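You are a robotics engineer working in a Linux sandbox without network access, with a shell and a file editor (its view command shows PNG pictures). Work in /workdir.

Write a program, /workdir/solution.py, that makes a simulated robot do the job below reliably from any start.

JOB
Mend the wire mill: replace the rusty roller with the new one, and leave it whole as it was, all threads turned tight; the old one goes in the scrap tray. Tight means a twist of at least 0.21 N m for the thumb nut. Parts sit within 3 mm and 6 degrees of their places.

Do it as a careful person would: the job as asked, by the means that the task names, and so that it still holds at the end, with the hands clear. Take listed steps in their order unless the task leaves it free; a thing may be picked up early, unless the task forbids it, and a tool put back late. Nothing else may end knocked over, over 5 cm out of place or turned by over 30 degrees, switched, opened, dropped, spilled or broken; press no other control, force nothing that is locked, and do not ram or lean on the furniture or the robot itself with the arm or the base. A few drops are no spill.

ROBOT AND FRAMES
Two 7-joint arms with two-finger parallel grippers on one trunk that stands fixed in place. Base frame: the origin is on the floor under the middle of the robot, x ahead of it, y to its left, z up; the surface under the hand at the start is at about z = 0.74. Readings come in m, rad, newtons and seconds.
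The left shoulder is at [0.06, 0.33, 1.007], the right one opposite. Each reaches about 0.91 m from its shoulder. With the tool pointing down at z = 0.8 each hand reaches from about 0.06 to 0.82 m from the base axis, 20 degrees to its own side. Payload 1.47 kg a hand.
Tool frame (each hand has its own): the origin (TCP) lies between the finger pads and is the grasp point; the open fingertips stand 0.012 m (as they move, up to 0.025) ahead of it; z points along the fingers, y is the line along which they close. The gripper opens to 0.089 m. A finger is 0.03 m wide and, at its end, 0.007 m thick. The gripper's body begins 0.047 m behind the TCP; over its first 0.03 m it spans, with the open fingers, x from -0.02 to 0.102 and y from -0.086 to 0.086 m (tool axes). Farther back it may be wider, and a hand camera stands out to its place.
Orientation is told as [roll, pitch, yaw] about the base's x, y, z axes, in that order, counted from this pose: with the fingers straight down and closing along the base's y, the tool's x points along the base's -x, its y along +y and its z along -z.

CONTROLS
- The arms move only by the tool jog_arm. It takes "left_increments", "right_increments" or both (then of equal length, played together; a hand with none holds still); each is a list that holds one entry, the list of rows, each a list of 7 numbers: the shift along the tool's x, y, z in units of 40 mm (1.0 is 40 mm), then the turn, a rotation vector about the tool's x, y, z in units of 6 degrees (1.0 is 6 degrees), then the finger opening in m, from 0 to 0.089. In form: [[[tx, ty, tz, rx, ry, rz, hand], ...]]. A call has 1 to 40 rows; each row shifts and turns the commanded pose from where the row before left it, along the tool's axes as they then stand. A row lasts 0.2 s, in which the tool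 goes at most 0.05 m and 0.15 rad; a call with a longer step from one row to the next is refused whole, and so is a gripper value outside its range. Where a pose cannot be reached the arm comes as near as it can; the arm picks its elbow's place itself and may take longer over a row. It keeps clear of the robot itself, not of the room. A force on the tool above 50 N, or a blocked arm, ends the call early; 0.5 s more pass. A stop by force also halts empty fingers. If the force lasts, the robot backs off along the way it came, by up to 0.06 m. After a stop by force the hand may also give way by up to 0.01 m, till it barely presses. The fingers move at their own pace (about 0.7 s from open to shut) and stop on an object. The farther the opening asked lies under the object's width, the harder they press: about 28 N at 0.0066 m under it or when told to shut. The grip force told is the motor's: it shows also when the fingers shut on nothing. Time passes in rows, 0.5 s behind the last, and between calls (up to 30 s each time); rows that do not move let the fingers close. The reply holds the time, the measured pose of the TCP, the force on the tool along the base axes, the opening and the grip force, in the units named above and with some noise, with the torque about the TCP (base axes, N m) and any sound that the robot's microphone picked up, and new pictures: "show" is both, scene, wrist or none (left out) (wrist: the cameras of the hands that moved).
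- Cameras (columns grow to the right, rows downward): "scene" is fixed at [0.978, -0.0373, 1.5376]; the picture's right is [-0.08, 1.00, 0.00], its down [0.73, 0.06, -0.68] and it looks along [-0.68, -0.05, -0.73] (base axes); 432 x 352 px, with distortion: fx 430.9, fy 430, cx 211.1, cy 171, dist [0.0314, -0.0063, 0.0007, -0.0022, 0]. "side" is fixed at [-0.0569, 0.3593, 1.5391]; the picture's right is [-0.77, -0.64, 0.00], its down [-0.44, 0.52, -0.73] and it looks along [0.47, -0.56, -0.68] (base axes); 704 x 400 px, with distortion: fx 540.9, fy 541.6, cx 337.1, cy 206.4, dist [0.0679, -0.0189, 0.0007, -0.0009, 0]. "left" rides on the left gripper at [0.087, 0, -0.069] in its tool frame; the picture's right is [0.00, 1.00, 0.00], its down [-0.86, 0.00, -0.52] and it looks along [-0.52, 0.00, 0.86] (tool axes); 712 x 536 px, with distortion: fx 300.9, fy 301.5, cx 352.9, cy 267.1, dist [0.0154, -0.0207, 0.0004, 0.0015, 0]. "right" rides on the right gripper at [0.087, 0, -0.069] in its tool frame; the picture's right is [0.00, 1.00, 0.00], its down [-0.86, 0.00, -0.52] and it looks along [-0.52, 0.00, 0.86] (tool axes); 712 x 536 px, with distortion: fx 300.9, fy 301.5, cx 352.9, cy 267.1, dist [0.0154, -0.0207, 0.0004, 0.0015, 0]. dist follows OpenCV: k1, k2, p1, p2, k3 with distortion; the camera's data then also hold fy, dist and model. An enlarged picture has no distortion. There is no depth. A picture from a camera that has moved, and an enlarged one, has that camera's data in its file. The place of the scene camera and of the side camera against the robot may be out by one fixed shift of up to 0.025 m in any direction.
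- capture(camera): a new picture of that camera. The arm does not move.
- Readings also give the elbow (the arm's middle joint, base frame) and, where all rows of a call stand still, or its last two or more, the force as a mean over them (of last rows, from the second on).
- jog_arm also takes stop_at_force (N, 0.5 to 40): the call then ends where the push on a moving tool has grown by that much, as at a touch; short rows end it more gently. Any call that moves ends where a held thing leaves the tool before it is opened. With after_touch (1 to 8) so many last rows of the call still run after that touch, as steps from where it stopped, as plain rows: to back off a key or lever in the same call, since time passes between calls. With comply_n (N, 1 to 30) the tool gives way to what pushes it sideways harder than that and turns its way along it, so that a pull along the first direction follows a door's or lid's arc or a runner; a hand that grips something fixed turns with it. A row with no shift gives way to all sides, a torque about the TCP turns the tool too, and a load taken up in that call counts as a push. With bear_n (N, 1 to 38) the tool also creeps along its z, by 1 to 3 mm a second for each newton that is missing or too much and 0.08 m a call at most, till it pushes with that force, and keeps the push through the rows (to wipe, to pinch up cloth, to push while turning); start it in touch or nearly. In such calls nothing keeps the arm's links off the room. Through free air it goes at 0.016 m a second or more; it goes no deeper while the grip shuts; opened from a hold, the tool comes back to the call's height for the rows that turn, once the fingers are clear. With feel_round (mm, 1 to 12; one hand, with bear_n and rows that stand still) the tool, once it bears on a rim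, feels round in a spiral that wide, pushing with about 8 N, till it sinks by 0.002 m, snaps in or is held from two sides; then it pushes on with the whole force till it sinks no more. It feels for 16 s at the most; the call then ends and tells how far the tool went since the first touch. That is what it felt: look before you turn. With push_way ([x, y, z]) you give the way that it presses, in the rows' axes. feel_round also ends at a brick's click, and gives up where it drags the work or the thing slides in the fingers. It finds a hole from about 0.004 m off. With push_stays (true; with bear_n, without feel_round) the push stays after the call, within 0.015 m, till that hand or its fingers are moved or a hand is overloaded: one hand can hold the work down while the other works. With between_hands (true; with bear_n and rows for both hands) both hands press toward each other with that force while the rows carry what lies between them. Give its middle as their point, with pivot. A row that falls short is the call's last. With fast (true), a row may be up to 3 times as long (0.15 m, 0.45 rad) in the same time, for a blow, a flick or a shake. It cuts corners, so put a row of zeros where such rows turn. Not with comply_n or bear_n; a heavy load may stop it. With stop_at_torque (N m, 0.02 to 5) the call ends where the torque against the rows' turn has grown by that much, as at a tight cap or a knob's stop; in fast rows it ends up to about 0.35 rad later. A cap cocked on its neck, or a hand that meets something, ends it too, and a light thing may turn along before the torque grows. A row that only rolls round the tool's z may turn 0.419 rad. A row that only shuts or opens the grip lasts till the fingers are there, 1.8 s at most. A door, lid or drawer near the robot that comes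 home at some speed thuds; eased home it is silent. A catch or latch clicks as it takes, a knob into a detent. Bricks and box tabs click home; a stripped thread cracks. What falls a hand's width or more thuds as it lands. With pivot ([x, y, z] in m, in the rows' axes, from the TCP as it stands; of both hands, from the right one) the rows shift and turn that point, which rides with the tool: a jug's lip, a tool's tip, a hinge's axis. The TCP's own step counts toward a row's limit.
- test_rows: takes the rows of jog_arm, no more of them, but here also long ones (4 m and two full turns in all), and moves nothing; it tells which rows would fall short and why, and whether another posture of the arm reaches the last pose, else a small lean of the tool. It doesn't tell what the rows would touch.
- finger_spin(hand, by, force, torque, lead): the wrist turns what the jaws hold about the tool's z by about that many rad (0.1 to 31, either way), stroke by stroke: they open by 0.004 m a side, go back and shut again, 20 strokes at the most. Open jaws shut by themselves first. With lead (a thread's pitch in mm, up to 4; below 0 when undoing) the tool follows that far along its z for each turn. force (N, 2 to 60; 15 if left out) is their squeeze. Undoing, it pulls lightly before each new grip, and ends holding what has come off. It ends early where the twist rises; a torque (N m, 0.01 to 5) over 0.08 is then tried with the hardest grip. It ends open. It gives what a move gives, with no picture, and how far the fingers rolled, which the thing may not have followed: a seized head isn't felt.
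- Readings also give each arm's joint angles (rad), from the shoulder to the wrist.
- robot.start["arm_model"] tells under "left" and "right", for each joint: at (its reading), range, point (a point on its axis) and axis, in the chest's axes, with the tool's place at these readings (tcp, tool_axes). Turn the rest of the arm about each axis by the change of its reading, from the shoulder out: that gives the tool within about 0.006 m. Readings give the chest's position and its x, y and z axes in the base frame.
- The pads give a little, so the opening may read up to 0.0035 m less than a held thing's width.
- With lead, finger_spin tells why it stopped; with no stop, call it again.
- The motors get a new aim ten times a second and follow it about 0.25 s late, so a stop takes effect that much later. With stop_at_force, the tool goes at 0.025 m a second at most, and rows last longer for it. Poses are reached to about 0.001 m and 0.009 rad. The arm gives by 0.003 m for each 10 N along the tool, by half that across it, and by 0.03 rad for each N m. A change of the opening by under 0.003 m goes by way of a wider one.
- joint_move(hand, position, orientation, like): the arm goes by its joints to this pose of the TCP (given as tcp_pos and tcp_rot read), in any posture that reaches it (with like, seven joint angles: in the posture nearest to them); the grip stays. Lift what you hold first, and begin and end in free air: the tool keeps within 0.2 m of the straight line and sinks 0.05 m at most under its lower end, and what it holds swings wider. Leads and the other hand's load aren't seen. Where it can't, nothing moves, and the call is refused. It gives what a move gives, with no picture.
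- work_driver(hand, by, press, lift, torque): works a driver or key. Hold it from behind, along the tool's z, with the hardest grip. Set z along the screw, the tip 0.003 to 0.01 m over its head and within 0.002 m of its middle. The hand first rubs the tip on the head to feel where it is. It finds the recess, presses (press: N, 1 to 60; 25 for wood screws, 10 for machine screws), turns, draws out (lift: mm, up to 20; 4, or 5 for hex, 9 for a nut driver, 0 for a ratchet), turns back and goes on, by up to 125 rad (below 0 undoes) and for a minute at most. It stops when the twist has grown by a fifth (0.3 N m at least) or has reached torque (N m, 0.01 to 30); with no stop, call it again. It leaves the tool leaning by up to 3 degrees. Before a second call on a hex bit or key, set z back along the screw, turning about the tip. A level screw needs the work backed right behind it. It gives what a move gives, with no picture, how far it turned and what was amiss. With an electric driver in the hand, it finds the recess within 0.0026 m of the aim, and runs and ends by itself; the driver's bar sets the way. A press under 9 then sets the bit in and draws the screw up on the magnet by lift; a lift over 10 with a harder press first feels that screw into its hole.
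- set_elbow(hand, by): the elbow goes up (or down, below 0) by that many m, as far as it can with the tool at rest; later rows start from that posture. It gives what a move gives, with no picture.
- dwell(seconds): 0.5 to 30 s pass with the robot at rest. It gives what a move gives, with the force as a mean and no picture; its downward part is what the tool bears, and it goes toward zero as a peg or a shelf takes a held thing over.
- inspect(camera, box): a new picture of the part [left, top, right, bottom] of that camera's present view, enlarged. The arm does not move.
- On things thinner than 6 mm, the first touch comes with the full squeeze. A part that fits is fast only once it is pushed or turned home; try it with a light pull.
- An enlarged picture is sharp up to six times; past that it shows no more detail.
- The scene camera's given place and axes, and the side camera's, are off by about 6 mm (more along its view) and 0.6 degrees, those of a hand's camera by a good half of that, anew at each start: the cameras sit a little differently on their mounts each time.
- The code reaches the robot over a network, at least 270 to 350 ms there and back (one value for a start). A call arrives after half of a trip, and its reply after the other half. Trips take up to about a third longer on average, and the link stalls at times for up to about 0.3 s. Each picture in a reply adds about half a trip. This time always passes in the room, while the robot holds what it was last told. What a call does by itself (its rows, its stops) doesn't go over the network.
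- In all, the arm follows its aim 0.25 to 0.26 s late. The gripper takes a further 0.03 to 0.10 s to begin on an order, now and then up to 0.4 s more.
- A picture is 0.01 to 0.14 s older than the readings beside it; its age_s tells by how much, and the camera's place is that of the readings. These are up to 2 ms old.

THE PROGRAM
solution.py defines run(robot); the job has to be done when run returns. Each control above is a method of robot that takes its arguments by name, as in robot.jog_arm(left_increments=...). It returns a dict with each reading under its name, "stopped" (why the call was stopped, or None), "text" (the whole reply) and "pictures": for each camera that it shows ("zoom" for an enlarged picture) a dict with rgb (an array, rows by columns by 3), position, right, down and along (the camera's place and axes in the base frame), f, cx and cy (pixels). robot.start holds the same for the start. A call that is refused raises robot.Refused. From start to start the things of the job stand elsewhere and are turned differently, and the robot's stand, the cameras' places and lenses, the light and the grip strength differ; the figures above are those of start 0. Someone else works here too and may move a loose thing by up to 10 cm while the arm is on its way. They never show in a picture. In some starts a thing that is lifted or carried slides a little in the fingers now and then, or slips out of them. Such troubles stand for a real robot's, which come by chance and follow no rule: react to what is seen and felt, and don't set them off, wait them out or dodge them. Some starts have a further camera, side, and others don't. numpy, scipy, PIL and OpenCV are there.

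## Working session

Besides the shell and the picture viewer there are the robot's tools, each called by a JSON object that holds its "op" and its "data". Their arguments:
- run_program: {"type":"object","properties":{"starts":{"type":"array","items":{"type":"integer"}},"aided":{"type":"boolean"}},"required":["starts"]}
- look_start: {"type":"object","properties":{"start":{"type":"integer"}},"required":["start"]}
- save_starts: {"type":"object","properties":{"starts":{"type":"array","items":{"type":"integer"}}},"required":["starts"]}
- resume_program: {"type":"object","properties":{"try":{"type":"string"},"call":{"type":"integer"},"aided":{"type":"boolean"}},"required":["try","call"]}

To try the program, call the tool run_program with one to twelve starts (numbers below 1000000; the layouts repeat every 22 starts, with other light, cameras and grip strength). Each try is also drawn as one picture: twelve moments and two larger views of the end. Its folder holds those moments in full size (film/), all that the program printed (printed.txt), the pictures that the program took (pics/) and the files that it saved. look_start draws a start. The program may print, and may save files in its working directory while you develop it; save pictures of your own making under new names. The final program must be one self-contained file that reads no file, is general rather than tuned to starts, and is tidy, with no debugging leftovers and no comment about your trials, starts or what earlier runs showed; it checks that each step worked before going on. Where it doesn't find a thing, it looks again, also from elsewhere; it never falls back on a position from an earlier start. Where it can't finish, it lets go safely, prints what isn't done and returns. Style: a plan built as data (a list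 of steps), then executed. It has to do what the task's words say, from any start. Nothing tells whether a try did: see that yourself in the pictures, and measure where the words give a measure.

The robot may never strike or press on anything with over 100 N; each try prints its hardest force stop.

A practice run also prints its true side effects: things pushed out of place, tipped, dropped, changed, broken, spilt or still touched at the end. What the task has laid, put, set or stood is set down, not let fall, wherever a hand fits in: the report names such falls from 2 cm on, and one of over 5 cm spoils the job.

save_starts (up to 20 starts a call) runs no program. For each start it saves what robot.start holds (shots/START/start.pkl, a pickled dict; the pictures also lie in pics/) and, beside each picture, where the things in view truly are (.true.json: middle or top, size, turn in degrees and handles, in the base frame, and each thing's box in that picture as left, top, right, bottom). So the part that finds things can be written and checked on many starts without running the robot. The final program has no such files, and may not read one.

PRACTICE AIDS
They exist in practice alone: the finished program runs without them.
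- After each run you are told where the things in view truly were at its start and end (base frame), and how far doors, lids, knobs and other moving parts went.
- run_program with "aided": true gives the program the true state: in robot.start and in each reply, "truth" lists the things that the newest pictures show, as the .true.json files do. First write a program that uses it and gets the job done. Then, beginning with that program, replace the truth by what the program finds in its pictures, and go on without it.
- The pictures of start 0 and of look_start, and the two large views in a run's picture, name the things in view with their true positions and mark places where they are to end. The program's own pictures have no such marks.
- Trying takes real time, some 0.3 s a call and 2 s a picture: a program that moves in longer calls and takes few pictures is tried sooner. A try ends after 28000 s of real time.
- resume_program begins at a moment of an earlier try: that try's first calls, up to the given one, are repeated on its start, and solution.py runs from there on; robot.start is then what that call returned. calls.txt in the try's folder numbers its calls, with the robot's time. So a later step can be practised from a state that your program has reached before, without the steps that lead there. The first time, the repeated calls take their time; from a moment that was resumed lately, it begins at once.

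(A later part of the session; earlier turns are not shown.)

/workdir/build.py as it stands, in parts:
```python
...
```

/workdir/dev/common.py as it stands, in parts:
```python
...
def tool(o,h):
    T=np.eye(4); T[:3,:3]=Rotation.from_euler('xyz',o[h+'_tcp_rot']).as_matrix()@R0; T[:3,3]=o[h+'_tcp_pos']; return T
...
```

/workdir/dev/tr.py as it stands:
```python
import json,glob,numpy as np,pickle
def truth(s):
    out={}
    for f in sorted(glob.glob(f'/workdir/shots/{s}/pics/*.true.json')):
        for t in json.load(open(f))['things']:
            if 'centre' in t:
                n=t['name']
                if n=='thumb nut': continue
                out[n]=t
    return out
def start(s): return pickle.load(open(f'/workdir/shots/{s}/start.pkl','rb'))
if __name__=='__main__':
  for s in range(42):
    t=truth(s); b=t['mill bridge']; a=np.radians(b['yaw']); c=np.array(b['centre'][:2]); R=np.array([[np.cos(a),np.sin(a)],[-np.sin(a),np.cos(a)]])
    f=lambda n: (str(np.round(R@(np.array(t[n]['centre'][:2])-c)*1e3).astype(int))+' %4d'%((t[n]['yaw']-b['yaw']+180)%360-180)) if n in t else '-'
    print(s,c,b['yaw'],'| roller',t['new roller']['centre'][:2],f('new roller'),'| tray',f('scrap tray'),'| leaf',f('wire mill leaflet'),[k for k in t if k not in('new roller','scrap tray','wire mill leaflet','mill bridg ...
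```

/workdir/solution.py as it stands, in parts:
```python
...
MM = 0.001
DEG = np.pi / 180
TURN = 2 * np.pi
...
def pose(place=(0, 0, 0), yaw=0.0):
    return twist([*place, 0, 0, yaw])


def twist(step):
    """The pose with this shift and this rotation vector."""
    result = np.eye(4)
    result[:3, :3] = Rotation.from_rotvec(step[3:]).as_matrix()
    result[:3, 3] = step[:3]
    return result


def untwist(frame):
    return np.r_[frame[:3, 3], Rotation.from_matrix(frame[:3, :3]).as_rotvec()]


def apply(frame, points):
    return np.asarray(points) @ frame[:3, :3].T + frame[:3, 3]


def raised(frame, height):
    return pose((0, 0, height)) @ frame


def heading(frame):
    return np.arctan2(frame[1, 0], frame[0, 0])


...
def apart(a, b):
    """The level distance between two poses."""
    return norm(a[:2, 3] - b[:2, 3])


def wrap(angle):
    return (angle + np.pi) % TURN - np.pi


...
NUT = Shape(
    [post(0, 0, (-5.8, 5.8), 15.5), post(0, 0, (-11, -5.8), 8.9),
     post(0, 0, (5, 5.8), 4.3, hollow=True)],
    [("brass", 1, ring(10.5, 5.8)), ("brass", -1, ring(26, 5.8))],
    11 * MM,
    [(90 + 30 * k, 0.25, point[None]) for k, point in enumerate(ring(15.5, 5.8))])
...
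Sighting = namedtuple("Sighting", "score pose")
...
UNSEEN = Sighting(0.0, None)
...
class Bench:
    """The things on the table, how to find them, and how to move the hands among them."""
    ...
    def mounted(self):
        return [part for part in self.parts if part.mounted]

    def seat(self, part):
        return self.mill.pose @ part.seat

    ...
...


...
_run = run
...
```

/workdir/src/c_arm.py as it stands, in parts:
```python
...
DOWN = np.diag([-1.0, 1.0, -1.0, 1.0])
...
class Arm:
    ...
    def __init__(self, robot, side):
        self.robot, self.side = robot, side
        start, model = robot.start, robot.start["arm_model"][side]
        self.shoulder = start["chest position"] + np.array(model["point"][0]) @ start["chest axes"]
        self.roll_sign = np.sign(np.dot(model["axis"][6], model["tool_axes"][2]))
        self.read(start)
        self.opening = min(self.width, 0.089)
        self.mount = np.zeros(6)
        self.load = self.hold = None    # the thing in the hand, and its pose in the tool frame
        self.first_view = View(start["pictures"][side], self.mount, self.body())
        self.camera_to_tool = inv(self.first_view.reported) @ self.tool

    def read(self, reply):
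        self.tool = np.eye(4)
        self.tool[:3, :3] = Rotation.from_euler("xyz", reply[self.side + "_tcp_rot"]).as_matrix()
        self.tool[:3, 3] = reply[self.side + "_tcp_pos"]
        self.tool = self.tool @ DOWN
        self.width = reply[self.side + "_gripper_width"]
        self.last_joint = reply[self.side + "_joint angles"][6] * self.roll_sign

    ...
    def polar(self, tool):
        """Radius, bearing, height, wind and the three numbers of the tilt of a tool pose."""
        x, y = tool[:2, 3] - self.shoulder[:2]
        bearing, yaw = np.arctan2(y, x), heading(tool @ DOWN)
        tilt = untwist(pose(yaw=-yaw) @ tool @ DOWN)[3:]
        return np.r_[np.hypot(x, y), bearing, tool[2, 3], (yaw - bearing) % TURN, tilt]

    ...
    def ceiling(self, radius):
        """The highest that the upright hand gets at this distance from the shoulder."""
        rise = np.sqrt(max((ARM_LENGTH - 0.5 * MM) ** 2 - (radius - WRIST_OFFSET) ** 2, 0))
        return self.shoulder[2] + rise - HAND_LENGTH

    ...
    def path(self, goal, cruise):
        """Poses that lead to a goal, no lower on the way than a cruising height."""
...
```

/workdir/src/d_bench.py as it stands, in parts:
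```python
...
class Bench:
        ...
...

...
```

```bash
            guesses = view.sweep(thing.shape, centre, radius, self.blockers(thing), 5)
            rough = best([self.sight(thing, view, guess, spread(9, 9, 1, yaw=6))
                          for guess in guesses if not self.taken(thing, guess)])
            if rough.score > FOUND - 0.15:
                found = best([found, rough, self.polish(thing, view, rough.pose)])
            if found.score > SURE:
                break
        note("search", thing.name, "%.2f" % found.score, found.pose is not None and untwist(found.pose))  #DEV
        return found

    def taken(self, thing, place):
        """Whether another part is known to lie at a place."""
        return any(apart(place, part.pose) < 0.02 for part in self.standing(thing)
                   if part in self.parts and not part.mounted)

    def lookouts(self, centre, arms):
        """Yields views of a place from above it, then from all around it."""
        offsets = np.r_[np.zeros((1, 3)), ring(0.2, 0, 4)][:, :2]
        for offset, arm in product(offsets, arms):
            for wind in (80 * DEG, 280 * DEG):
                self.travel(arm, arm.lookout(centre + offset, SURVEY_HEIGHT, wind))
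                yield self.look(arm)

    def find(self, thing, views, centre, radius):
        """Finds a thing in these views, or else goes and looks for it from elsewhere."""
        found = self.search(thing, views, centre, radius)
        carrying = [arm for arm in self.arms if arm.load]
        nearest = sorted(self.arms, key=lambda arm: norm(arm.shoulder[:2] - centre))
        more_views = self.lookouts(centre, carrying or nearest)
        while found.score < FOUND:
            view = next(more_views, None)
            if view is None:
                raise Trouble(f"the {thing.name} is not to be seen")
            found = self.search(thing, [view], centre, max(radius, 0.35))
        thing.pose = lying(found.pose, thing.shape)

    def follow_up(self, thing, view):
        """Brings the pose of a loose thing up to date. Tells whether it is still where it was."""
        before = thing.pose
        found = self.polish(thing, view, before)
        if found.score > FOUND:
            thing.pose = lying(found.pose, thing.shape)
        else:
            self.find(thing, [view], before[:2, 3], 0.14)
        if thing.shape in (NUT, BRIDGE, TRAY):
            thing.pose = min((thing.pose @ turn for turn in symmetries(thing)),
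                             key=lambda same: abs(heading(inv(before) @ same)))
        return apart(before, thing.pose) < 0.015 and abs(heading(inv(before) @ thing.pose)) < 0.2

    def calibrate(self, views):
        """Fits the mill's pose and the mounts of the hand cameras to all the views at once."""
        solids = self.solids(self.mill)
        fits = [(view, view.fit(solids, self.mill.pose, spread(14, 14, 6, 1, 1, 3), []))
                for view in views]
        note("calibrate", [round(fit.score, 2) for _, fit in fits])  #DEV
        seen = [(view, inv(view.camera) @ fit.pose) for view, fit in fits if fit.score > 0.42]
        if sum(view.mount is self.fitter.mount for view, _ in seen) < 3:
            raise Trouble("the mill is not clear in enough views")
        leeway = np.r_[spread(50, 50, yaw=10), np.tile(spread(4, 4, 4, 0.5, 0.5, 0.5), 2)]
        for reach in (0, 0, 3, 2, 2, 2):
            rates, offsets, weights = [], [], []
            for view, alone in seen:
                outline = view.outline(solids, self.mill.pose, [])
                if reach:
                    found, weight = view.nearest_edges(outline, reach)
                else:
                    found = outline.by_pose @ untwist(inv(self.mill.pose) @ view.camera @ alone)
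                    weight = np.ones(len(found))
                rates.append(np.hstack([outline.by_pose] + [
                    outline.by_mount * (view.mount is arm.mount) for arm in self.arms]))
                offsets.append(found)
                weights.append(weight)
            moved = np.concatenate([np.zeros(6)] + [arm.mount for arm in self.arms])
            step = solve(*map(np.concatenate, (rates, offsets, weights)), moved, leeway)
            self.mill.pose = self.mill.pose @ twist(step[:6])
            for arm, change in zip(self.arms, step[6:].reshape(2, 6)):
                arm.mount += change
        note("mill", untwist(self.mill.pose), [round(w.mean(), 2) for w in weights], *[arm.mount / np.repeat([MM, DEG], 3) for arm in self.arms])  #DEV
        for part in self.mounted():
            part.pose = self.seat(part)

    def find_leaflet(self, views):
        """The leaflet is only an obstacle, so its colours place it well enough."""
        self.leaflet.pose = None
        blockers = self.blockers(self.leaflet)
        guesses = [guess for view in views
                   for guess in view.sweep(LEAFLET, self.mill.pose[:2, 3], 0.45, blockers, 2)]
        scores = [sorted(view.likeness(LEAFLET, guess, blockers) for view in views)[-3:]
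                  for guess in guesses]
        scores = np.mean(scores, axis=1)
        note("leaflet", [(round(s, 2), untwist(inv(self.mill.pose) @ g)[[0, 1, 5]].round(3).tolist()) for s, g in sorted(zip(scores, guesses), key=lambda x: -x[0])[:6]])  #DEV
        if scores.max() > 0.55:
            self.leaflet.pose = guesses[scores.argmax()]

    @cached_property
    def roughness(self):
        """A function that tells how little places on the table look like bare wood."""
        corner, cell, count = self.mill.pose[:2, 3] - 0.4, 5 * MM, 160
        points = np.c_[corner + grid(range(count), range(count)) * cell,
                       np.full(count ** 2, TABLE_HEIGHT)]
        rough = np.ones((count, count))
        for view in self.views:
            pixels, shown = view.project(points, [(self.mill.pose, MILL.solids)])
            energy = cv2.GaussianBlur(view.slopes[..., 0] + view.slopes[..., 2], (0, 0), 2.5)
            odd = np.max([ramp(np.sqrt(energy), 0.012, 0.025)]
                         + [view.colours[name] for name in ("blue", "red", "dark")], axis=0)
            seen = sample(odd, pixels.reshape(count, count, 2))
            rough = np.minimum(rough, np.where(shown.reshape(count, count), seen, 1))
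        rough = cv2.dilate(rough, np.ones((5, 5)))
        note_map(rough)  #DEV
        return lambda places: sample(rough, ((places[None, :, :2] - corner) / cell)[..., ::-1])[0]

    # -- moving about

    def obstacles(self, but=None):
        return np.concatenate([np.zeros((0, 3))] + [apply(thing.pose, thing.skin)
                                                    for thing in self.standing(but)])

    def clearance(self, points, tool, opening, load=None, hold=None):
        """How near the hand, with its load, comes to the points; it counts up to 5 cm."""
        local = apply(inv(tool), points)
        local = local[norm(local[:, :2], axis=1) < 0.17]
        gaps = [solid.distance(local) for solid in gripper(round(opening / MM)) + [CAMERA_BODY]]
        if load:
            local = apply(inv(hold), local)
            gaps += [solid.distance(local) for solid in load.shape.solids]
        return np.min(gaps, initial=0.05)

    def travel(self, arm, goal):
        """Takes a hand to a pose by the lowest way that is clear, with the other arm out of it."""
        other, self.busy = self.busy, arm
        if other not in (arm, None):
            self.busy = other
            self.travel(other, other.rest())
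            self.busy = arm
        if arm.miss(goal) < 2 * MM:
            return
        points = self.obstacles()

        def gap(tool):
            return self.clearance(points, tool, max(arm.width, arm.opening), arm.load, arm.hold)

        ends = [(tool[:3, 3], gap(tool) - MM) for tool in (arm.tool, goal)]
        ways = []
        for cruise in np.arange(max(min(arm.tool[2, 3], goal[2, 3]), 0.84), 1.13, 0.02):
            path = arm.path(goal, cruise)
            wanted = [min(CLEARANCE, *(room + 0.4 * norm(tool[:3, 3] - end) for end, room in ends))
                      for tool in path]
            ways.append((min(gap(tool) - room for tool, room in zip(path, wanted)), path))
            if ways[-1][0] >= 0:
                break
        spare, path = max(ways, key=lambda way: way[0])
        note("travel", arm.side, "cruise %.3f spare %.4f rows %d" % (cruise, spare, len(path)), arm.polar(goal)[:4])  #DEV
        if spare < -0.015:
            raise Trouble(f"there is no clear way for the {arm.side} hand")
        arm.follow(path)


def best(sightings):
    return max(sightings, key=lambda sighting: sighting.score, default=UNSEEN)


def lying(frame, shape):
    """The level pose on the table under a pose."""
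    return pose((*frame[:2, 3], TABLE_HEIGHT + shape.rest), heading(frame))


def symmetries(thing):
    """The turns that leave a thing as it was."""
    count = 12 if thing.shape is NUT else 2 if thing.shape in (BRIDGE, TRAY) else 1
    return [pose(yaw=k * TURN / count) for k in range(count)]
E
cat > e_job.py <<'E'


# ------------------------------------------------------------------ the job's steps

GRIP_HEIGHT = 16.5 * MM                 # of the tool over a part's origin
HOVER = 0.075
THREAD_LENGTH = 8 * MM                  # a nut rises so far till it is off its stud
SNUG, TIGHT = 0.15, (0.33, 0.29, 0.26)  # N m; the lower twists are for fingers that slip
NUDGES = np.r_[np.zeros((2, 3)), ring(1.2 * MM, 0, 6), ring(2.4 * MM, 0, 8)]

Way = namedtuple("Way", "cost arm grip")


class Job(Bench):
    """The steps of the repair. Each starts from what is known, so it can be run again."""

    def survey(self):
        """Finds the mill, picks the arm that will work on it, then finds the other things."""
        mill = self.mill
        self.find(mill, self.views, np.array([0.55, 0.0]), 0.6)
        for part in self.mounted():
            part.pose = self.seat(part)
        studs = [self.seat(part) for part in self.parts if part.shape is NUT]
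        self.fitter = min(self.arms, key=lambda arm: max(arm.polar(stud)[0] for stud in studs))
        self.busy = next(arm for arm in self.arms if arm is not self.fitter)
        arm, centre = self.fitter, mill.pose[:2, 3]
        for wind in np.pi - np.sign(arm.last_joint) * np.array([120, 40, -40, -120]) * DEG:
            self.travel(arm, arm.lookout(centre, SURVEY_HEIGHT, wind))
            self.views.insert(0, self.look(arm))
        self.confirm_crank_side()
        self.calibrate(self.views)
        self.find_leaflet(self.views)
        for thing in (self.tray, self.things["new roller"]):
            self.find(thing, self.views, centre, 0.4)

    def confirm_crank_side(self):
        turns = [self.mill.pose, self.mill.pose @ pose(yaw=np.pi)]
        self.mill.pose = max(turns, key=lambda guess: sum(
            self.sight(self.mill, view, guess, spread(12, 12, 5, yaw=3)).score
            for view in self.views[:4]))

    # -- taking and leaving

    def ways(self, part, place, goals, arms):
        """The ways to take a part at a place and bring it to one of the goals, the easiest first."""
        points, found = self.obstacles(part), []
        shifts = [0] if part.mounted or part.shape is NUT else [0, -12 * MM, 12 * MM]
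        turns = symmetries(part) if part.shape is NUT else [pose(), pose(yaw=np.pi)]
        for arm, turn, shift in product(arms, turns, shifts):
            grip = turn @ pose((shift, 0, GRIP_HEIGHT)) @ DOWN
            strain = max(arm.strain(place @ grip),
                         min((arm.strain(goal @ grip) for goal in goals), default=0))
            if strain > 1:
                continue
            room = min([self.clearance(points, place @ grip, OPEN)] + [
                self.clearance(points, goal @ grip, AJAR) for goal in goals[:1] if shift])
            if room > 0:
                cost = strain + 60 * abs(shift) + 200 * max(0.012 - room, 0) + (arm is not self.busy)
                found.append(Way(cost, arm, grip))
        return sorted(found, key=lambda way: way.cost)

    def fetch(self, part, goals=(), arms=None):
        """Gets a part into a hand that can bring it to a goal, if need be by way of the table."""
        for _ in range(8):
            ways = self.ways(part, part.pose, goals, arms or self.arms)
            takers = [self.fitter] if part.mounted else self.arms
            direct = [way for way in ways if way.arm in takers]
            _, arm, grip = (direct or self.ways(part, part.pose, (), takers) or [Way(0, None, None)])[0]
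            if arm is None:
                raise Trouble(f"no hand can get at the {part.name}")
            self.travel(arm, arm.above(part.pose @ grip, 0.1 if part.mounted else HOVER))
            arm.grip(OPEN)
            if part.mounted:
                self.check_seat(part, self.look(arm))
            elif not self.follow_up(part, self.look(arm)) or arm is not self.busy:
                continue
            self.pick(arm, part, part.pose @ grip)
            if direct:
                return arm
            self.park(arm, lambda spot: self.ways(part, spot, goals, arms or self.arms))
        raise Trouble(f"the {part.name} does not stay where it is")

    def pick(self, arm, part, tool):
        arm.settle(arm.above(tool, min(arm.tool[2, 3] - tool[2, 3], HOVER)), 1.5 * MM)
        if arm.feel(tool, 5):
            raise Trouble(f"the fingers met something on their way to the {part.name}")
        arm.settle(tool, 0.6 * MM)
        arm.grip(SHUT)
        if not arm.holds_something():
            raise Trouble(f"the fingers missed the {part.name}")
        self.take_up(arm, part)
        if not part.mounted:
            arm.follow([arm.above(arm.tool, 0.04)], 0.015)
            return
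        for height in (0.012, self.entry_height(part) + 3 * MM):
            if arm.feel(raised(tool, height), 16):
                arm.feel(tool, 8)
                self.let_go(arm)
                raise Trouble(f"the {part.name} is stuck in the mill")
        part.mounted = False

    @staticmethod
    def take_up(arm, part):
        """Notes that a part is in the hand; the fingers have centred it between them."""
        hold = inv(arm.tool) @ part.pose
        if part.shape is not NUT:
            hold = pose(hold[:3, 3]) @ pose(yaw=-wrap(2 * heading(hold)) / 2) @ pose(-hold[:3, 3]) @ hold
        hold[1, 3] = 0
        arm.load, arm.hold = part, hold

    def check_hold(self, arm):
        """Measures how the part lies in the hand. Tells whether it was seen clearly."""
        view, part = self.look(arm), arm.load
        round_nut = part.shape is NUT
        close = spread(2, 2, 1.5, 2, 2) if round_nut else spread(3, 1, 2, 4, 3, 1.5)
        loose = spread(7, 7, 5, 12, 12) if round_nut else spread(12, 1, 8, 12, 14, 2)
        found = Sighting(0, arm.tool @ arm.hold)
        for leeway in (close, loose, close):
            sighting = self.sight(part, view, found.pose, leeway)
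            if sighting.score > found.score + 0.02:
                found = sighting
        if found.score > FOUND:
            arm.hold = inv(arm.tool) @ found.pose
        note("hold", part.name, "%.2f" % found.score, untwist(arm.hold @ DOWN) / np.repeat([MM, DEG], 3))  #DEV
        return view, found.score > FOUND

    def let_go(self, arm):
        """Opens the fingers and lifts the hand clear."""
        if arm.load and not arm.load.mounted:
            arm.load.pose = arm.tool @ arm.hold
        arm.load = arm.hold = None
        arm.grip(AJAR)
        arm.follow([arm.above(arm.tool, 0.03)], 0.01)
        arm.follow([arm.above(arm.tool, max(HOVER - 0.03, 0))], 0.025)

    def lower(self, arm, goal):
        """Sets the held part down at a pose. Tells whether it met the surface there."""
        tool = goal @ inv(arm.hold)
        touched = (arm.feel(raised(tool, 6 * MM), 4) or arm.feel(raised(tool, -7 * MM), 4, 2 * MM))
        note("lowered", touched, untwist(inv(goal) @ arm.tool @ arm.hold) / np.repeat([MM, DEG], 3))  #DEV
        if touched and arm.tool[2, 3] - tool[2, 3] < 5 * MM:
            return True
        arm.follow([arm.above(arm.tool, 0.04)], 0.015)
        return False

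    def free_spots(self, arm):
        """Yields poses on bare table near the mill where this hand can leave its part."""
        part, points = arm.load, self.obstacles()
        low = points[points[:, 2] < TABLE_HEIGHT + 0.06]
        footprint = part.skin[::max(len(part.skin) // 40, 1)]
        spots = []
        for x, y, yaw in grid(np.arange(-0.24, 0.25, 0.02), np.arange(-0.24, 0.25, 0.02),
                              np.arange(0, 360, 45) * DEG):
            if not 0.09 < np.hypot(x, y) < 0.25:
                continue
            spot = self.mill.pose @ pose((x, y, part.shape.rest), yaw)
            places = apply(spot, footprint)
            reach = norm(places[:, :2] - self.mill.pose[:2, 3], axis=1).max()
            strain = arm.strain(raised(spot @ inv(arm.hold), HOVER))
            if strain < 0.9 and reach < 0.28:
                spots.append((reach + 0.08 * strain + 0.4 * self.roughness(places).mean(), spot))
        spots.sort(key=lambda entry: entry[0])
        for room in (0.04, 0.025):
            for _, spot in spots:
                local = apply(inv(spot), low)
                if (min(solid.distance(local).min() for solid in part.shape.solids) > room
                        and self.clearance(points, spot @ inv(arm.hold), OPEN) > room / 2):
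                    yield spot

    def park(self, arm, suits=None):
        """Puts the held part down on a free spot, which also suits the caller."""
        part, tried = arm.load, []
        for _ in range(4):
            spot = next((spot for spot in self.free_spots(arm)
                         if all(apart(spot, other) > 0.06 for other in tried)
                         and (suits is None or suits(spot))), None)
            if spot is None:
                break
            note("spot", part.name, untwist(inv(self.mill.pose) @ spot))  #DEV
            self.travel(arm, arm.above(spot @ inv(arm.hold), 0.05))
            self.check_hold(arm)
            arm.settle(arm.above(spot @ inv(arm.hold), 0.04), 3 * MM)
            if self.lower(arm, spot):
                self.let_go(arm)
                part.pose = lying(part.pose, part.shape)
                self.follow_up(part, self.look(arm))
                return
            tried.append(spot)
        raise Trouble(f"there is no free spot for the {part.name}")

    # -- in and out of the mill

    @staticmethod
    def entry_height(part):
        """How far over its seat a part is just clear of the studs or slots that take it."""
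        top = STUD_TOP if part.shape in (NUT, BRIDGE) else 114
        return (top + 3) * MM + part.shape.solids[part.shape is NUT].half[2] - (
            part.seat[2, 3] + part.shape.solids[part.shape is NUT].centre[2])

    def check_seat(self, part, view):
        """Makes sure by a view that a part sits in its seat."""
        score, found = self.sight(part, view, self.seat(part), spread(3, 3, 3, 2, 2, 2))
        if found is None or score < 0.5 or norm(found[:3, 3] - self.seat(part)[:3, 3]) > 4 * MM:
            raise Trouble(f"the {part.name} is not seen in its seat")

    def take_out(self, name):
        """Lifts a part out of the mill and lays it on the table."""
        part = self.things[name]
        if part.mounted:
            self.park(self.fetch(part))

    def scrap(self, name):
        """Lays a part in the scrap tray."""
        part = self.things[name]

        def places():
            return [raised(self.tray.pose, 4 * MM + part.shape.rest) @ turn
                    for turn in symmetries(self.tray)]

        arm = self.fetch(part, places())
        for _ in range(4):
            place = min(places(), key=lambda place: arm.strain(place @ inv(arm.hold)))
            if arm.strain(place @ inv(arm.hold)) > 1.05:
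                raise Trouble("the scrap tray is out of this hand's reach")
            self.travel(arm, arm.above(place @ inv(arm.hold), 0.09))
            view, _ = self.check_hold(arm)
            if not self.follow_up(self.tray, view):
                continue
            place = min(places(), key=lambda other: abs(heading(inv(place) @ other)))
            arm.settle(arm.above(place @ inv(arm.hold), 0.04), 1.5 * MM)
            if self.lower(arm, place):
                self.let_go(arm)
                self.check_scrapped(part, self.look(arm))
                return
        raise Trouble(f"the {name} does not go into the scrap tray")

    def check_scrapped(self, part, view):
        found = self.sight(part, view, part.pose, spread(8, 8, 3, 5, 3, 6))
        tray = self.sight(self.tray, view, self.tray.pose, spread(6, 6, 1, yaw=4))
        if min(found.score, tray.score) < 0.5:
            raise Trouble(f"the {part.name} is not seen in the scrap tray")

    def line_up(self, arm, nudge):
        """Holds a part just over its seat, off by a nudge. Returns the tool's pose at the seat."""
        part = arm.load
        _, seen = self.check_hold(arm)
        if not seen:
            raise Trouble(f"the {part.name} is not clear in the hand")
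        seat = self.seat(part) @ pose(nudge)
        if part.shape is NUT:
            seat = pose(seat[:3, 3], heading(arm.tool @ arm.hold))
        tool = seat @ inv(arm.hold)
        arm.settle(arm.above(tool, self.entry_height(part) + 4 * MM), 0.8 * MM)
        arm.settle(arm.above(tool, self.entry_height(part)))
        return tool

    def put_in(self, name):
        """Lowers a roller or the bridge into its seat."""
        part = self.things[name]
        if part.mounted:
            return self.look_at_seat(part)
        arm, entry = self.fetch(part, [self.seat(part)], [self.fitter]), self.entry_height(part)
        self.travel(arm, arm.above(self.seat(part) @ inv(arm.hold), entry + 0.02))
        for nudge in NUDGES:
            tool = self.line_up(arm, nudge)
            depths = [entry - 8 * MM, *np.arange(entry - 0.02, 8 * MM, -0.02), 3 * MM, -6 * MM]
            touched = any(arm.feel(raised(tool, depth), 7, 2.5 * MM) for depth in depths)
            note("put in", touched, untwist(inv(tool) @ arm.tool) / np.repeat([MM, DEG], 3))  #DEV
            if touched and arm.tool[2, 3] - tool[2, 3] < 2.5 * MM:
                part.mounted, part.pose = True, self.seat(part)
                self.let_go(arm)
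                return self.look_at_seat(part)
            arm.feel(raised(tool, entry + 5 * MM), 25)
        raise Trouble(f"the {name} does not go into its seat")

    def look_at_seat(self, part):
        arm = self.fitter
        self.travel(arm, arm.lookout(part.pose[:2, 3], max(part.pose[2, 3] + 0.09, 0.93),
                                     np.clip(arm.polar(arm.tool)[3], 1, TURN - 1)))
        self.check_seat(part, self.look(arm))

    # -- threads

    def on_nut(self, nut, height):
        """The tool's pose, at its present yaw, for a nut that is this far over its seat."""
        place = self.seat(nut)[:3, 3] + [0, 0, GRIP_HEIGHT + np.clip(height, 0, THREAD_LENGTH)]
        return pose(place, heading(self.fitter.tool @ DOWN)) @ DOWN

    def go_to_nut(self, nut, way):
        """Brings the open fingers round a nut on its stud."""
        arm, place = self.fitter, self.seat(nut)
        tool = arm.unpolar(*arm.polar(raised(place, GRIP_HEIGHT))[:3], np.pi + way * 110 * DEG)
        self.travel(arm, arm.above(tool, 0.04))
        arm.grip(OPEN)
        arm.settle(arm.above(tool, 0.025), 1.2 * MM)
        if arm.feel(self.on_nut(nut, nut.height), 5):
            raise Trouble(f"the fingers met something on their way to the {nut.name}")

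    def stroke(self, nut, way, longest=TURN, **options):
        """Takes a fresh grip on a nut and turns it. Tells whether a stop ended the turn."""
        arm = self.fitter
        arm.roll(-way * min(arm.roll_room(-way), max(longest - arm.roll_room(way), 0)), AJAR)
        arm.settle(self.on_nut(nut, nut.height), 0.9 * MM)
        arm.grip(SHUT)
        if not arm.holds_something():
            raise Trouble(f"the fingers missed the {nut.name}")
        angle = way * min(arm.roll_room(way), longest)
        # A nut that comes off must not be pressed back, or it catches in its thread again.
        advance = angle / TURN * THREAD_PITCH - (way < 0) * 0.5 * MM
        turned, stopped = arm.roll(angle, SHUT, advance, **options)
        nut.height -= turned / TURN * THREAD_PITCH
        note("stroke", nut.name, "turned %.2f height %.2f" % (turned, nut.height / MM), stopped)  #DEV
        return stopped

    def comes_off(self):
        """Pulls lightly at the nut in the hand."""
        arm = self.fitter
        return not arm.feel(raised(arm.tool, 5 * MM), 5, 2 * MM)

    def unscrew(self, name):
        """Turns a nut off its stud and lays it on the table."""
        nut, arm = self.things[name], self.fitter
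        if not nut.mounted:
            return
        self.go_to_nut(nut, -1)
        for _ in range(16):
            if nut.height > THREAD_LENGTH + 1.5 * MM:
                self.stroke(nut, 1, 2.5)
                nut.height = THREAD_LENGTH - 2 * MM
            self.stroke(nut, -1)
            nut.pose = raised(self.seat(nut), min(nut.height, THREAD_LENGTH))
            hold = inv(arm.tool) @ nut.pose
            if nut.height > THREAD_LENGTH - 2.5 * MM and self.comes_off():
                nut.mounted, arm.load, arm.hold = False, nut, hold
                arm.follow([arm.above(arm.tool, 0.02)], 0.01)
                return self.park(arm)
        raise Trouble(f"the {name} does not come off")

    def start_thread(self, nut):
        """Sets a nut on its stud and turns it till the thread holds it."""
        arm = self.fetch(nut, [self.seat(nut) @ turn for turn in symmetries(nut)], [self.fitter])
        over = raised(self.seat(nut), GRIP_HEIGHT)
        for nudge in NUDGES:
            self.travel(arm, arm.above(arm.unpolar(*arm.polar(over)[:3], 290 * DEG), 0.035))
            tool = self.line_up(arm, nudge)
            if not arm.feel(raised(tool, THREAD_LENGTH - 5 * MM), 3, 1.5 * MM):
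                arm.feel(arm.above(tool, 0.025), 15)
                continue
            note("on stud", untwist(inv(tool) @ arm.tool) / np.repeat([MM, DEG], 3))  #DEV
            axis = arm.tool @ arm.hold
            axis, angles = pose(axis[:3, 3]), np.arange(1, 27) * 0.13
            arm.follow([axis @ pose((0, 0, -angle / TURN * THREAD_PITCH), -angle) @ inv(axis)
                        @ arm.tool for angle in angles])
            if not self.comes_off():
                nut.mounted, nut.pose = True, self.seat(nut)
                nut.height = THREAD_LENGTH - angles[-1] / TURN * THREAD_PITCH
                arm.load = arm.hold = None
                return
        raise Trouble(f"the {nut.name} does not take to its thread")

    def screw_on(self, name):
        """Runs a nut down its stud till it bears on the bridge."""
        nut = self.things[name]
        if nut.mounted:
            self.go_to_nut(nut, 1)
        else:
            self.start_thread(nut)
        for _ in range(14):
            if self.stroke(nut, 1, stop_at_torque=SNUG) and nut.height < 1.5 * MM:
                nut.height = 0
                return self.let_go(self.fitter)
        raise Trouble(f"the {name} does not come down on the bridge")

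    def tighten(self, name):
        """Turns a nut that is down till it resists with well over the twist asked for."""
        nut = self.things[name]
        self.go_to_nut(nut, 1)
        for twist_wanted in TIGHT:
            stopped = self.stroke(nut, 1, 2.5, rate=0.1, stop_at_torque=twist_wanted)
            nut.height = 0
            if stopped:
                self.let_go(self.fitter)
                return self.look_at_seat(nut)
        raise Trouble(f"the {name} does not get tight")

    # -- winding up

    def recover(self):
        """After a failed step: puts down what a hand holds, and lifts the hand clear."""
        arm = self.busy
        if arm is None:
            return
        if arm.load and not arm.holds_something():
            part = arm.load
            if not part.mounted:
                part.pose = lying(arm.tool @ arm.hold, part.shape)
            arm.load = arm.hold = None
        if arm.load and not arm.load.mounted:
            arm.feel(arm.above(arm.tool, 0.03), 25)
            self.park(arm)
        else:
            self.let_go(arm)

    def withdraw(self):
        arm = self.busy or self.arms[0]
        self.travel(arm, arm.rest())


# ------------------------------------------------------------------ the plan

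PLAN = [
    ("find the mill, the scrap tray and the new roller", Job.survey, ()),
    ("unscrew the crank-side nut", Job.unscrew, ("crank-side nut",)),
    ("unscrew the other nut", Job.unscrew, ("other nut",)),
    ("lift off the bridge", Job.take_out, ("bridge",)),
    ("take out the grooved roller", Job.take_out, ("grooved roller",)),
    ("lay the rusty roller in the scrap tray", Job.scrap, ("rusty roller",)),
    ("put in the new roller", Job.put_in, ("new roller",)),
    ("put back the grooved roller", Job.put_in, ("grooved roller",)),
    ("put back the bridge", Job.put_in, ("bridge",)),
    ("screw on the crank-side nut", Job.screw_on, ("crank-side nut",)),
    ("screw on the other nut", Job.screw_on, ("other nut",)),
    ("tighten the other nut", Job.tighten, ("other nut",)),
    ("tighten the crank-side nut", Job.tighten, ("crank-side nut",)),
]
ATTEMPTS = 4


def attempt(robot, what, action, *arguments):
    """Runs an action and tells whether it worked; if it did not, prints why."""
    note("=====", what)  #DEV
    try:
        action(*arguments)
        return True
    except (Trouble, robot.Refused) as trouble:
        print(f"Could not {what}: {trouble}.")
        note("TROUBLE", what, trouble)  #DEV
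        return False


def run(robot):
    job = Job(robot)
    for number, (what, step, arguments) in enumerate(PLAN):
        for _ in range(ATTEMPTS):
            if attempt(robot, what, step, job, *arguments):
                break
            attempt(robot, "clear the hand", job.recover)
        else:
            print("Not done:", "; ".join(what for what, _, _ in PLAN[number:]) + ".")
            break
    else:
        print("The mill is mended.")
    attempt(robot, "withdraw the hand", job.withdraw)
E
python3 - <<'E'
s=open('a_shapes.py').read()
s=s.replace("        self.mounted = False\n","        self.mounted = False\n        self.height = 0.0               # of a nut on its stud, over its seat\n")
s=s.replace('''Shape = namedtuple("Shape", "solids patches rest lines", defaults=(0, ()))
''','''class Shape:
    def __init__(self, solids, patches, rest=0.0, lines=()):
        self.solids, self.patches, self.rest, self.lines = solids, patches, rest, lines

''')
s=s.replace("[Solid((-212, 212), (z * np.tan(LEAFLET_LEAN) - 95, 96), (z, z + 22.5))\n     for z in np.arange(12) * 22.5],","[Solid((-220, 220), (z * np.tan(LEAFLET_LEAN) - 102, 100), (z, z + 23))\n     for z in np.arange(12) * 23],")
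open('a_shapes.py','w').write(s)
E
cat > ../dev/hooks.py <<'E'


# ---- DEV
import pickle as _pk, time as _tm
np.set_printoptions(suppress=True, linewidth=200, precision=3)
_LOG = open("log.txt", "w"); _VIEWS = []; _T = [0.0, 0]; _LAST = {}
def note(*a):
    print("%6.1f #%d" % tuple(_T), *a, file=_LOG, flush=True)
def _truth(reply):
    for t in reply.get("truth") or []:
        if "centre" in t:
            v = (tuple(t["centre"]), t.get("yaw"), t.get("tilt"))
            if v not in _LAST.setdefault(t["name"], [])[-2:]:
                _LAST[t["name"]].append(v); note("      truth", t["name"], *v)
def note_reply(arm, reply, rows, stop):
    s = arm.side; _T[0] = reply["t"]
    extra = " | ".join(l for l in reply["text"].split("\n") if not l.startswith(("t:", "left_", "right_", "chest")) and "joints allow" not in l)
    note("    jog", s[0], len(rows), stop or "", reply[s + "_tcp_pos"], np.degrees(reply[s + "_tcp_rot"]).round(1), "F", reply[s + "_contact_force"], "Tz", reply[s + "_ft_torque"][2], "w", arm.width, reply[s + "_grasp_force"], "q", np.round(reply[s + "_joint angles"], 2), "ez", reply[s + "_elbow"][2], extra[:200])
def note_view(bench, arm, view):
    _VIEWS.append(dict(call=_T[1], side=arm.side, tool=arm.tool, width=arm.width, mount=arm.mount.copy(), load=arm.load and arm.load.name, hold=arm.hold,
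                       things={n: (t.pose, t.mounted) for n, t in bench.things.items()}))
    _pk.dump(_VIEWS, open("views.pkl", "wb")); note("view", arm.side)
def note_map(rough):
    cv2.imwrite("rough_map.png", (rough * 255).astype(np.uint8))
class _Spy:
    def __init__(s, r): s._r = r; s.start = r.start; s.Refused = r.Refused
    def __getattr__(s, n):
        f = getattr(s._r, n)
        def call(**k):
            o = f(**k); _T[1] += 1
            if n == "capture": _truth(o)
            return o
        return call
_run = run
def run(robot):
    t0 = _tm.process_time(); _truth(robot.start)
    _run(_Spy(robot)); print("sim time", _T[0], "calls", _T[1], "cpu", round(_tm.process_time() - t0))
E
cat > ../build.py <<'E'
import sys,glob
s=''.join(open(f).read() for f in sorted(glob.glob('/workdir/src/[a-z]_*.py')))
if 'final' in sys.argv: s=''.join(l for l in s.splitlines(True) if not l.rstrip().endswith('#DEV'))
else: s+=open('/workdir/dev/hooks.py').read()+''.join(open(f).read() for f in sys.argv[1:])
open('/workdir/solution.py','w').write(s); compile(s,'solution.py','exec'); print(len(s.splitlines()),'lines')
E
cd ..; python3 build.py; python3 -m pyflakes solution.py 2>&1 | head
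```

```text
python3.13: No module named pyflakesTraceback (most recent call last):
  File "/workdir/build.py", line 5, in <module>
    open('/workdir/solution.py','w').write(s); compile(s,'solution.py','exec'); print(len(s.splitlines()),'lines')
                                               ~~~~~~~^^^^^^^^^^^^^^^^^^^^^^^^
  File "solution.py", line 601
    return pose((*place, height), bearing + wind) @ twist([0, 0, 0, *tilt or (0, 0, 0)]) @ DOWN
                                                                          ^^
SyntaxError: invalid syntax
```

```bash
cd /workdir; sed -i 's/\*tilt or (0, 0, 0)\]/*(tilt or (0, 0, 0))]/' src/c_arm.py; python3 build.py
cat > dev/fake.py <<'E'
"""kinematic stand-in for the robot: tests the planning logic on all layouts without pictures"""
import os,sys,json,pickle,time
os.makedirs('/tmp/fk',exist_ok=True); os.chdir('/tmp/fk'); sys.path.insert(0,'/workdir/dev')
exec(compile(open('/workdir/solution.py').read(),'solution.py','exec'))
from tr import truth,start
LEAF={0:(50,228,19),1:(-5,315,5),2:(110,189,-6),3:(95,255,-1),4:(5,265,-5),5:(110,272,-10),6:(69,164,-3),7:(0,189,5),8:(38,307,-12),9:(-26,334,-13),10:(97,313,10),11:(113,245,15),12:(-101,264,-17),13:(25,325,-10),14:(25,192,-5),15:(-19,257,0),16:(-53,273,-15),17:(9,280,8),18:(-38,236,5),19:(-21,217,-15),20:(-15,187,5),21:(80,250,20)}
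TRAYS={0:(-38,-129,-2),7:(-46,-101,178),19:(69,-112,-175)}
class Fake:
    class Refused(Exception): pass
    def __init__(s,n,rng=None):
        s.start=start(n); t=truth(n); b=t['mill bridge']; M=s.M=pose([*b['centre'][:2],.74],b['yaw']*DEG); r=t['new roller']
        f=lambda v:M@pose((v[0]*MM,v[1]*MM,0),v[2]*DEG)
        s.job=Job(s); s.true={'mill':M,'leaflet':f(LEAF[n%22]),'scrap tray':f(TRAYS.get(n%22,(225,-135,0))),'new roller':pose([*r['centre'][:2],.7552],r['yaw']*DEG)@pose([-.005,0,0])}
        for p in s.job.mounted(): s.true[p.name]=M@p.seat
        s.tool={a.side:a.tool.copy() for a in s.job.arms}; s.w={a.side:.0885 for a in s.job.arms}; s.held={}; s.t=0
        s.wind={a.side:a.polar(a.tool)[3]+TURN*round((np.pi-a.last_joint-a.polar(a.tool)[3])/TURN) for a in s.job.arms}
        s.on={'crank-side nut':0.,'other nut':0.}; s.gap=(1,''); s.maxwind=0; s.rng=rng; s.picks=0
    def reply(s,stopped=None):
        o={'t':s.t,'stopped':stopped,'text':''}
        for a in s.job.arms:
            h=a.side; T=s.tool[h]; o.update({h+'_tcp_pos':T[:3,3].round(4).tolist(),h+'_tcp_rot':Rotation.from_matrix((T@DOWN)[:3,:3]).as_euler('xyz').round(3).tolist(),h+'_gripper_width':s.w[h],
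              h+'_joint angles':[0]*6+[(np.pi-s.wind[h])*a.roll_sign],h+'_contact_force':0,h+'_ft_torque':[0,0,0],h+'_grasp_force':0,h+'_elbow':[0,0,0]})
        return o
    def capture(s,camera):
        a=[a for a in s.job.arms if a.side==camera][0]; C=s.tool[camera]@inv(a.camera_to_tool); p=dict(s.start['pictures'][camera]); s.t+=.5
        p.update(position=C[:3,3],right=C[:3,0],down=C[:3,1],along=C[:3,2]); return {'pictures':{camera:p}}
    def jog_arm(s,left_increments=None,right_increments=None,stop_at_force=None,stop_at_torque=None):
        h='left' if left_increments else 'right'; rows=(left_increments or right_increments)[0]; a=[a for a in s.job.arms if a.side==h][0]; s.t+=.85
        assert 1<=len(rows)<=40
        for r in rows:
            d=np.array(r[:6])*np.repeat([.04,6*DEG],3); s.t+=max(.2,norm(d[:3])/.025 if stop_at_force else 0)
            assert norm(d[:3])<=.05 and norm(d[3:])<=(.419 if not d[[0,1,3,4]].any() else .15),d
            if r[6]<.025 and s.w[h]>.035:
                s.w[h]=r[6]; s.t+=.3
                for p in s.job.parts:
                    if norm(apply(inv(s.tool[h]),s.true[p.name][:3,3])-[0,0,.0165])<.014: s.held[h]=(p.name,inv(s.tool[h])@s.true[p.name]); s.w[h]=.03; s.picks+=p.shape is not NUT
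            elif r[6]>=.025: s.held.pop(h,None); s.w[h]=r[6]
            T=s.tool[h]@twist(d); c=a.polar(T)
            if c[2]>a.ceiling(c[0])+.002: print('   OUT OF REACH',h,c[:4]); return s.reply()
            if h in s.held:
                n,H=s.held[h]; p=s.job.things[n]; P=T@H; seat=s.M@p.seat
                if n in s.on:
                    if d[2]<-.001 and abs(d[5])<.01 and stop_at_force: return s.reply('asked')
                    s.on[n]-=d[5]/TURN*.00125; P=raised(seat,max(s.on[n],0))
                    if s.on[n]<-.0001 and stop_at_torque: s.true[n]=P; return s.reply('asked')
                    if s.on[n]>.0076: del s.on[n]
                else:
                    floor=seat[2,3]+.008*(p.shape is NUT) if apart(P,seat)<.003 else .74+p.shape.rest+.004*(apart(P,s.true['scrap tray'])<.03)
                    if p.shape is NUT and apart(P,seat)<.003 and P[2,3]<floor+.002 and d[5]>.1 and d[2]>0: s.on[n]=.0075
                    elif P[2,3]<floor-.001 and d[2]>0:
                        if stop_at_force: return s.reply('asked')
                s.true[n]=P
            s.wind[h]+=wrap(c[3]-s.wind[h]); s.tool[h]=T
            if s.t>15: s.maxwind=max(s.maxwind,abs(s.wind[h]-np.pi))
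            if not stop_at_force and norm(d[:2])>.003:
                ld=s.held.get(h); pts=np.concatenate([apply(P,s.job.things[n].skin) for n,P in s.true.items() if not ld or n!=ld[0]])
                g=s.job.clearance(pts,T,s.w[h],ld and s.job.things[ld[0]],ld and ld[1]); s.gap=min(s.gap,(round(g,4),round(s.t)))
        return s.reply()
def sight(self,thing,view,guess,leeway):
    T=min((F.true[thing.name]@S for S in symmetries(thing)),key=lambda T:abs(heading(inv(guess)@T))); e=untwist(inv(guess)@T)
    if thing.shape is NUT: T=pose(T[:3,3],heading(guess)); e[5]=0
    return Sighting(.9,T) if norm(e[:3])<.012 and abs(e[5])<.15 else Sighting(.1,guess)
def search(self,thing,views,centre,radius): T=F.true[thing.name]; return Sighting(.9,T) if norm(T[:2,3]-centre)<radius*1.2 else UNSEEN
def leaf(self,views): self.leaflet.pose=F.true['leaflet']
Bench.sight=sight; Bench.search=search; Bench.calibrate=lambda s,v:None; Bench.find_leaflet=leaf; Bench.roughness=staticmethod(lambda p:np.zeros(len(p)))
if __name__=='__main__':
  for n in eval(sys.argv[1]):
    F=Fake(n); J=Job; Job=lambda r:F.job; t0=time.time(); print(n,end=' ')
    try: _run(F)
    finally: Job=J
    print('    fitter',F.job.fitter.side,'sim %.0f'%F.t,'picks',F.picks,'gap',F.gap,'wind %.0f'%(F.maxwind/DEG),'cpu %.0f'%(time.time()-t0),flush=True)
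E
OMP_NUM_THREADS=1 python3 dev/fake.py "[9]"; grep -v "jog\|settle" /tmp/fk/log.txt | head -120
```

```text
1442 lines
9 The mill is mended.
    fitter left sim 625 picks 6 gap (np.float64(0.0253), 222) wind 149 cpu 50
   0.0 #0 ===== find the mill, the scrap tray and the new roller
   0.0 #0 travel right cruise 1.089 spare 0.0250 rows 29 [ 0.3   -0.436  1.1    3.142]
   6.7 #0 travel left cruise 1.050 spare 0.0250 rows 7 [ 0.508 -0.632  1.05   1.047]
   8.9 #0 view left
   8.9 #0 travel left cruise 1.050 spare 0.0250 rows 12 [ 0.508 -0.632  1.05   2.443]
  12.6 #0 view left
  12.6 #0 travel left cruise 1.050 spare 0.0250 rows 12 [ 0.508 -0.632  1.05   3.84 ]
  16.4 #0 view left
  16.4 #0 travel left cruise 1.050 spare 0.0250 rows 12 [ 0.508 -0.632  1.05   5.236]
  20.1 #0 view left
  20.1 #0 ===== unscrew the crank-side nut
  20.1 #0 travel left cruise 0.944 spare 0.0234 rows 33 [ 0.558 -0.746  0.944  1.222]
  38.5 #0 stroke crank-side nut turned -5.20 height 1.03 False
  47.0 #0 stroke crank-side nut turned -5.20 height 2.07 False
  56.5 #0 stroke crank-side nut turned -5.20 height 3.10 False
  64.9 #0 stroke crank-side nut turned -5.20 height 4.14 False
  74.4 #0 stroke crank-side nut turned -5.20 height 5.17 False
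  82.9 #0 stroke crank-side nut turned -5.20 height 6.21 False
  93.4 #0 stroke crank-side nut turned -5.20 height 7.24 False
 102.9 #0 stroke crank-side nut turned -5.20 height 8.28 False
 105.8 #0 spot crank-side nut [-0.     0.12   0.011  0.     0.     3.142]
 105.8 #0 travel left cruise 0.940 spare 0.0007 rows 30 [ 0.609 -0.515  0.819  2.369]
 112.7 #0 view left
 112.7 #0 hold crank-side nut 0.90 [-0.     0.    17.014 -0.    -0.    16.203]
 118.1 #0 lowered True [ 0.     0.     0.486  0.    -0.    -0.034]
 122.1 #0 view left
 122.1 #0 ===== unscrew the other nut
 122.1 #0 travel left cruise 0.943 spare 0.0014 rows 13 [ 0.466 -0.494  0.944  1.222]
 136.4 #0 stroke other nut turned -5.20 height 1.03 False
 144.8 #0 stroke other nut turned -5.20 height 2.07 False
 154.3 #0 stroke other nut turned -5.20 height 3.10 False
 162.8 #0 stroke other nut turned -5.20 height 4.14 False
 172.3 #0 stroke other nut turned -5.20 height 5.17 False
 180.7 #0 stroke other nut turned -5.20 height 6.21 False
 191.3 #0 stroke other nut turned -5.20 height 7.24 False
 200.8 #0 stroke other nut turned -5.20 height 8.28 False
 203.7 #0 spot other nut [-0.02  -0.12   0.011  0.     0.     3.142]
 203.7 #0 travel left cruise 0.940 spare 0.0007 rows 30 [ 0.403 -0.768  0.819  2.874]
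 210.5 #0 view left
 210.5 #0 hold other nut 0.90 [ 0.     0.    17.014  0.    -0.    30.642]
 216.0 #0 lowered True [-0.    -0.     0.486 -0.    -0.    -0.034]
 219.9 #0 view left
 219.9 #0 ===== lift off the bridge
 219.9 #0 travel left cruise 0.843 spare 0.0003 rows 6 [ 0.508 -0.632  0.987  2.203]
 223.5 #0 view left
 233.6 #0 spot bridge [-0.12  -0.14   0.01   0.     0.     2.356]
 233.6 #0 travel left cruise 0.940 spare 0.0070 rows 24 [ 0.324 -0.588  0.817  4.515]
 239.2 #0 view left
 239.2 #0 hold bridge 0.90 [  0.     -0.     16.5     0.      0.    179.988]
 244.7 #0 lowered True [ 0.     0.     0.4   -0.    -0.    -0.034]
 248.6 #0 view left
 248.6 #0 ===== take out the grooved roller
 248.6 #0 travel left cruise 0.842 spare 0.0025 rows 20 [ 0.508 -0.632  0.962  2.203]
 255.0 #0 view left
 265.3 #0 spot grooved roller [-0.1    0.14   0.015  0.     0.     0.785]
 265.3 #0 travel left cruise 1.120 spare -0.0018 rows 12 [ 0.585 -0.349  0.822  2.705]
 268.5 #0 view left
 268.5 #0 hold grooved roller 0.90 [  0.      0.     16.5     0.     -0.    179.988]
 274.0 #0 lowered True [ 0.    -0.     0.4    0.    -0.     0.001]
 277.9 #0 view left
 277.9 #0 ===== lay the rusty roller in the scrap tray
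 277.9 #0 travel left cruise 0.907 spare 0.0044 rows 10 [ 0.508 -0.632  0.932  2.203]
 282.3 #0 view left
 293.6 #0 travel left cruise 1.126 spare -0.0019 rows 22 [ 0.593 -1.088  0.866  2.659]
 298.8 #0 view left
 298.8 #0 hold rusty roller 0.90 [  0.     -0.     16.5    -0.     -0.    179.988]
 304.7 #0 lowered True [ 0.     0.     0.4    0.     0.    -0.034]
 308.6 #0 view left
 308.6 #0 ===== put in the new roller
 308.6 #0 travel left cruise 0.947 spare 0.0094 rows 23 [ 0.464 -0.295  0.847  3.995]
 315.6 #0 view left
 323.0 #0 travel left cruise 0.980 spare 0.0010 rows 24 [ 0.508 -0.632  0.908  2.203]
 328.6 #0 view left
 328.6 #0 hold new roller 0.90 [  0.    0.   16.5  -0.   -0.  180. ]
 340.5 #0 put in True [ 0.     0.    -0.8    0.    -0.    -0.012]
 344.4 #0 travel left cruise 0.907 spare 0.0250 rows 2 [ 0.508 -0.632  0.93   2.203]
 345.7 #0 view left
 345.7 #0 ===== put back the grooved roller
 345.7 #0 travel left cruise 0.907 spare 0.0040 rows 9 [ 0.585 -0.349  0.847  2.705]
 349.9 #0 view left
 357.2 #0 travel left cruise 0.940 spare 0.0010 rows 12 [ 0.508 -0.632  0.908  2.203]
 360.5 #0 view left
 360.5 #0 hold grooved roller 0.90 [   0.      -0.      16.071    0.      -0.    -180.   ]
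 368.2 #0 put in True [ 0.    -0.    -0.729 -0.    -0.    -0.012]
 372.2 #0 view left
 372.2 #0 ===== put back the bridge
 372.2 #0 travel left cruise 0.921 spare 0.0021 rows 22 [ 0.324 -0.588  0.841  4.515]
 379.0 #0 view left
 386.3 #0 travel left cruise 0.940 spare 0.0010 rows 24 [ 0.508 -0.632  0.931  2.203]
 392.0 #0 view left
 392.0 #0 hold bridge 0.90 [  0.     -0.     16.071  -0.     -0.    180.   ]
 399.5 #0 put in True [ 0.    -0.    -0.729  0.    -0.    -0.012]
 403.5 #0 view left
 403.5 #0 ===== screw on the crank-side nut
 403.5 #0 travel left cruise 0.922 spare 0.0016 rows 8 [ 0.609 -0.515  0.842  2.085]
 407.5 #0 view left
 414.8 #0 travel left cruise 0.940 spare 0.0010 rows 27 [ 0.558 -0.746  0.939  5.061]
 421.1 #0 view left
 421.1 #0 hold crank-side nut 0.90 [ 0.    -0.    16.051 -0.    -0.    -0.012]
 425.5 #0 on stud [ 0.    -0.    -7.049 -0.    -0.    -0.045]
 441.5 #0 stroke crank-side nut turned 5.20 height 6.29 False
 450.0 #0 stroke crank-side nut turned 5.20 height 5.26 False
 458.4 #0 stroke crank-side nut turned 5.20 height 4.22 False
 466.9 #0 stroke crank-side nut turned 5.20 height 3.19 False
 475.3 #0 stroke crank-side nut turned 5.20 height 2.16 False
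 483.8 #0 stroke crank-side nut turned 5.20 height 1.12 False
 491.6 #0 stroke crank-side nut turned 3.60 height 0.40 True
 495.6 #0 ===== screw on the other nut
 495.6 #0 travel left cruise 0.943 spare 0.0041 rows 9 [ 0.403 -0.768  0.842  2.338]
 499.3 #0 view left
 506.6 #0 travel left cruise 0.940 spare 0.0010 rows 29 [ 0.466 -0.494  0.939  5.061]
 513.3 #0 view left
 513.3 #0 hold other nut 0.90 [ 0.     0.    16.051 -0.    -0.    -0.012]
 517.7 #0 on stud [ 0.     0.    -7.049 -0.    -0.     0.   ]
 533.7 #0 stroke other nut turned 5.20 height 6.29 False
 542.2 #0 stroke other nut turned 5.20 height 5.26 False
 550.6 #0 stroke other nut turned 5.20 height 4.22 False
 559.1 #0 stroke other nut turned 5.20 height 3.19 False
 567.5 #0 stroke other nut turned 5.20 height 2.16 False
 576.0 #0 stroke other nut turned 5.20 height 1.12 False
```

```bash
cd /workdir; python3 - <<'E'
s=open('src/d_bench.py').read()
s=s.replace("ends = [(tool[:3, 3], gap(tool) - MM) for tool in (arm.tool, goal)]","ends = [(tool, gap(tool) - MM) for tool in (arm.tool, goal)]")
s=s.replace("room + 0.4 * norm(tool[:3, 3] - end) for","room + 0.4 * apart(tool, end) for")
open('src/d_bench.py','w').write(s)
E
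python3 build.py; sed -i "s#os.makedirs('/tmp/fk',exist_ok=True); os.chdir('/tmp/fk')#D=os.environ.get('FK','/tmp/fk'); os.makedirs(D,exist_ok=True); os.chdir(D)#" dev/fake.py
export OMP_NUM_THREADS=1 OPENBLAS_NUM_THREADS=1; nohup python3 dev/fake.py "range(22)" > v/fake1.txt 2>&1 &
sleep 2
```

```text
1442 lines
```

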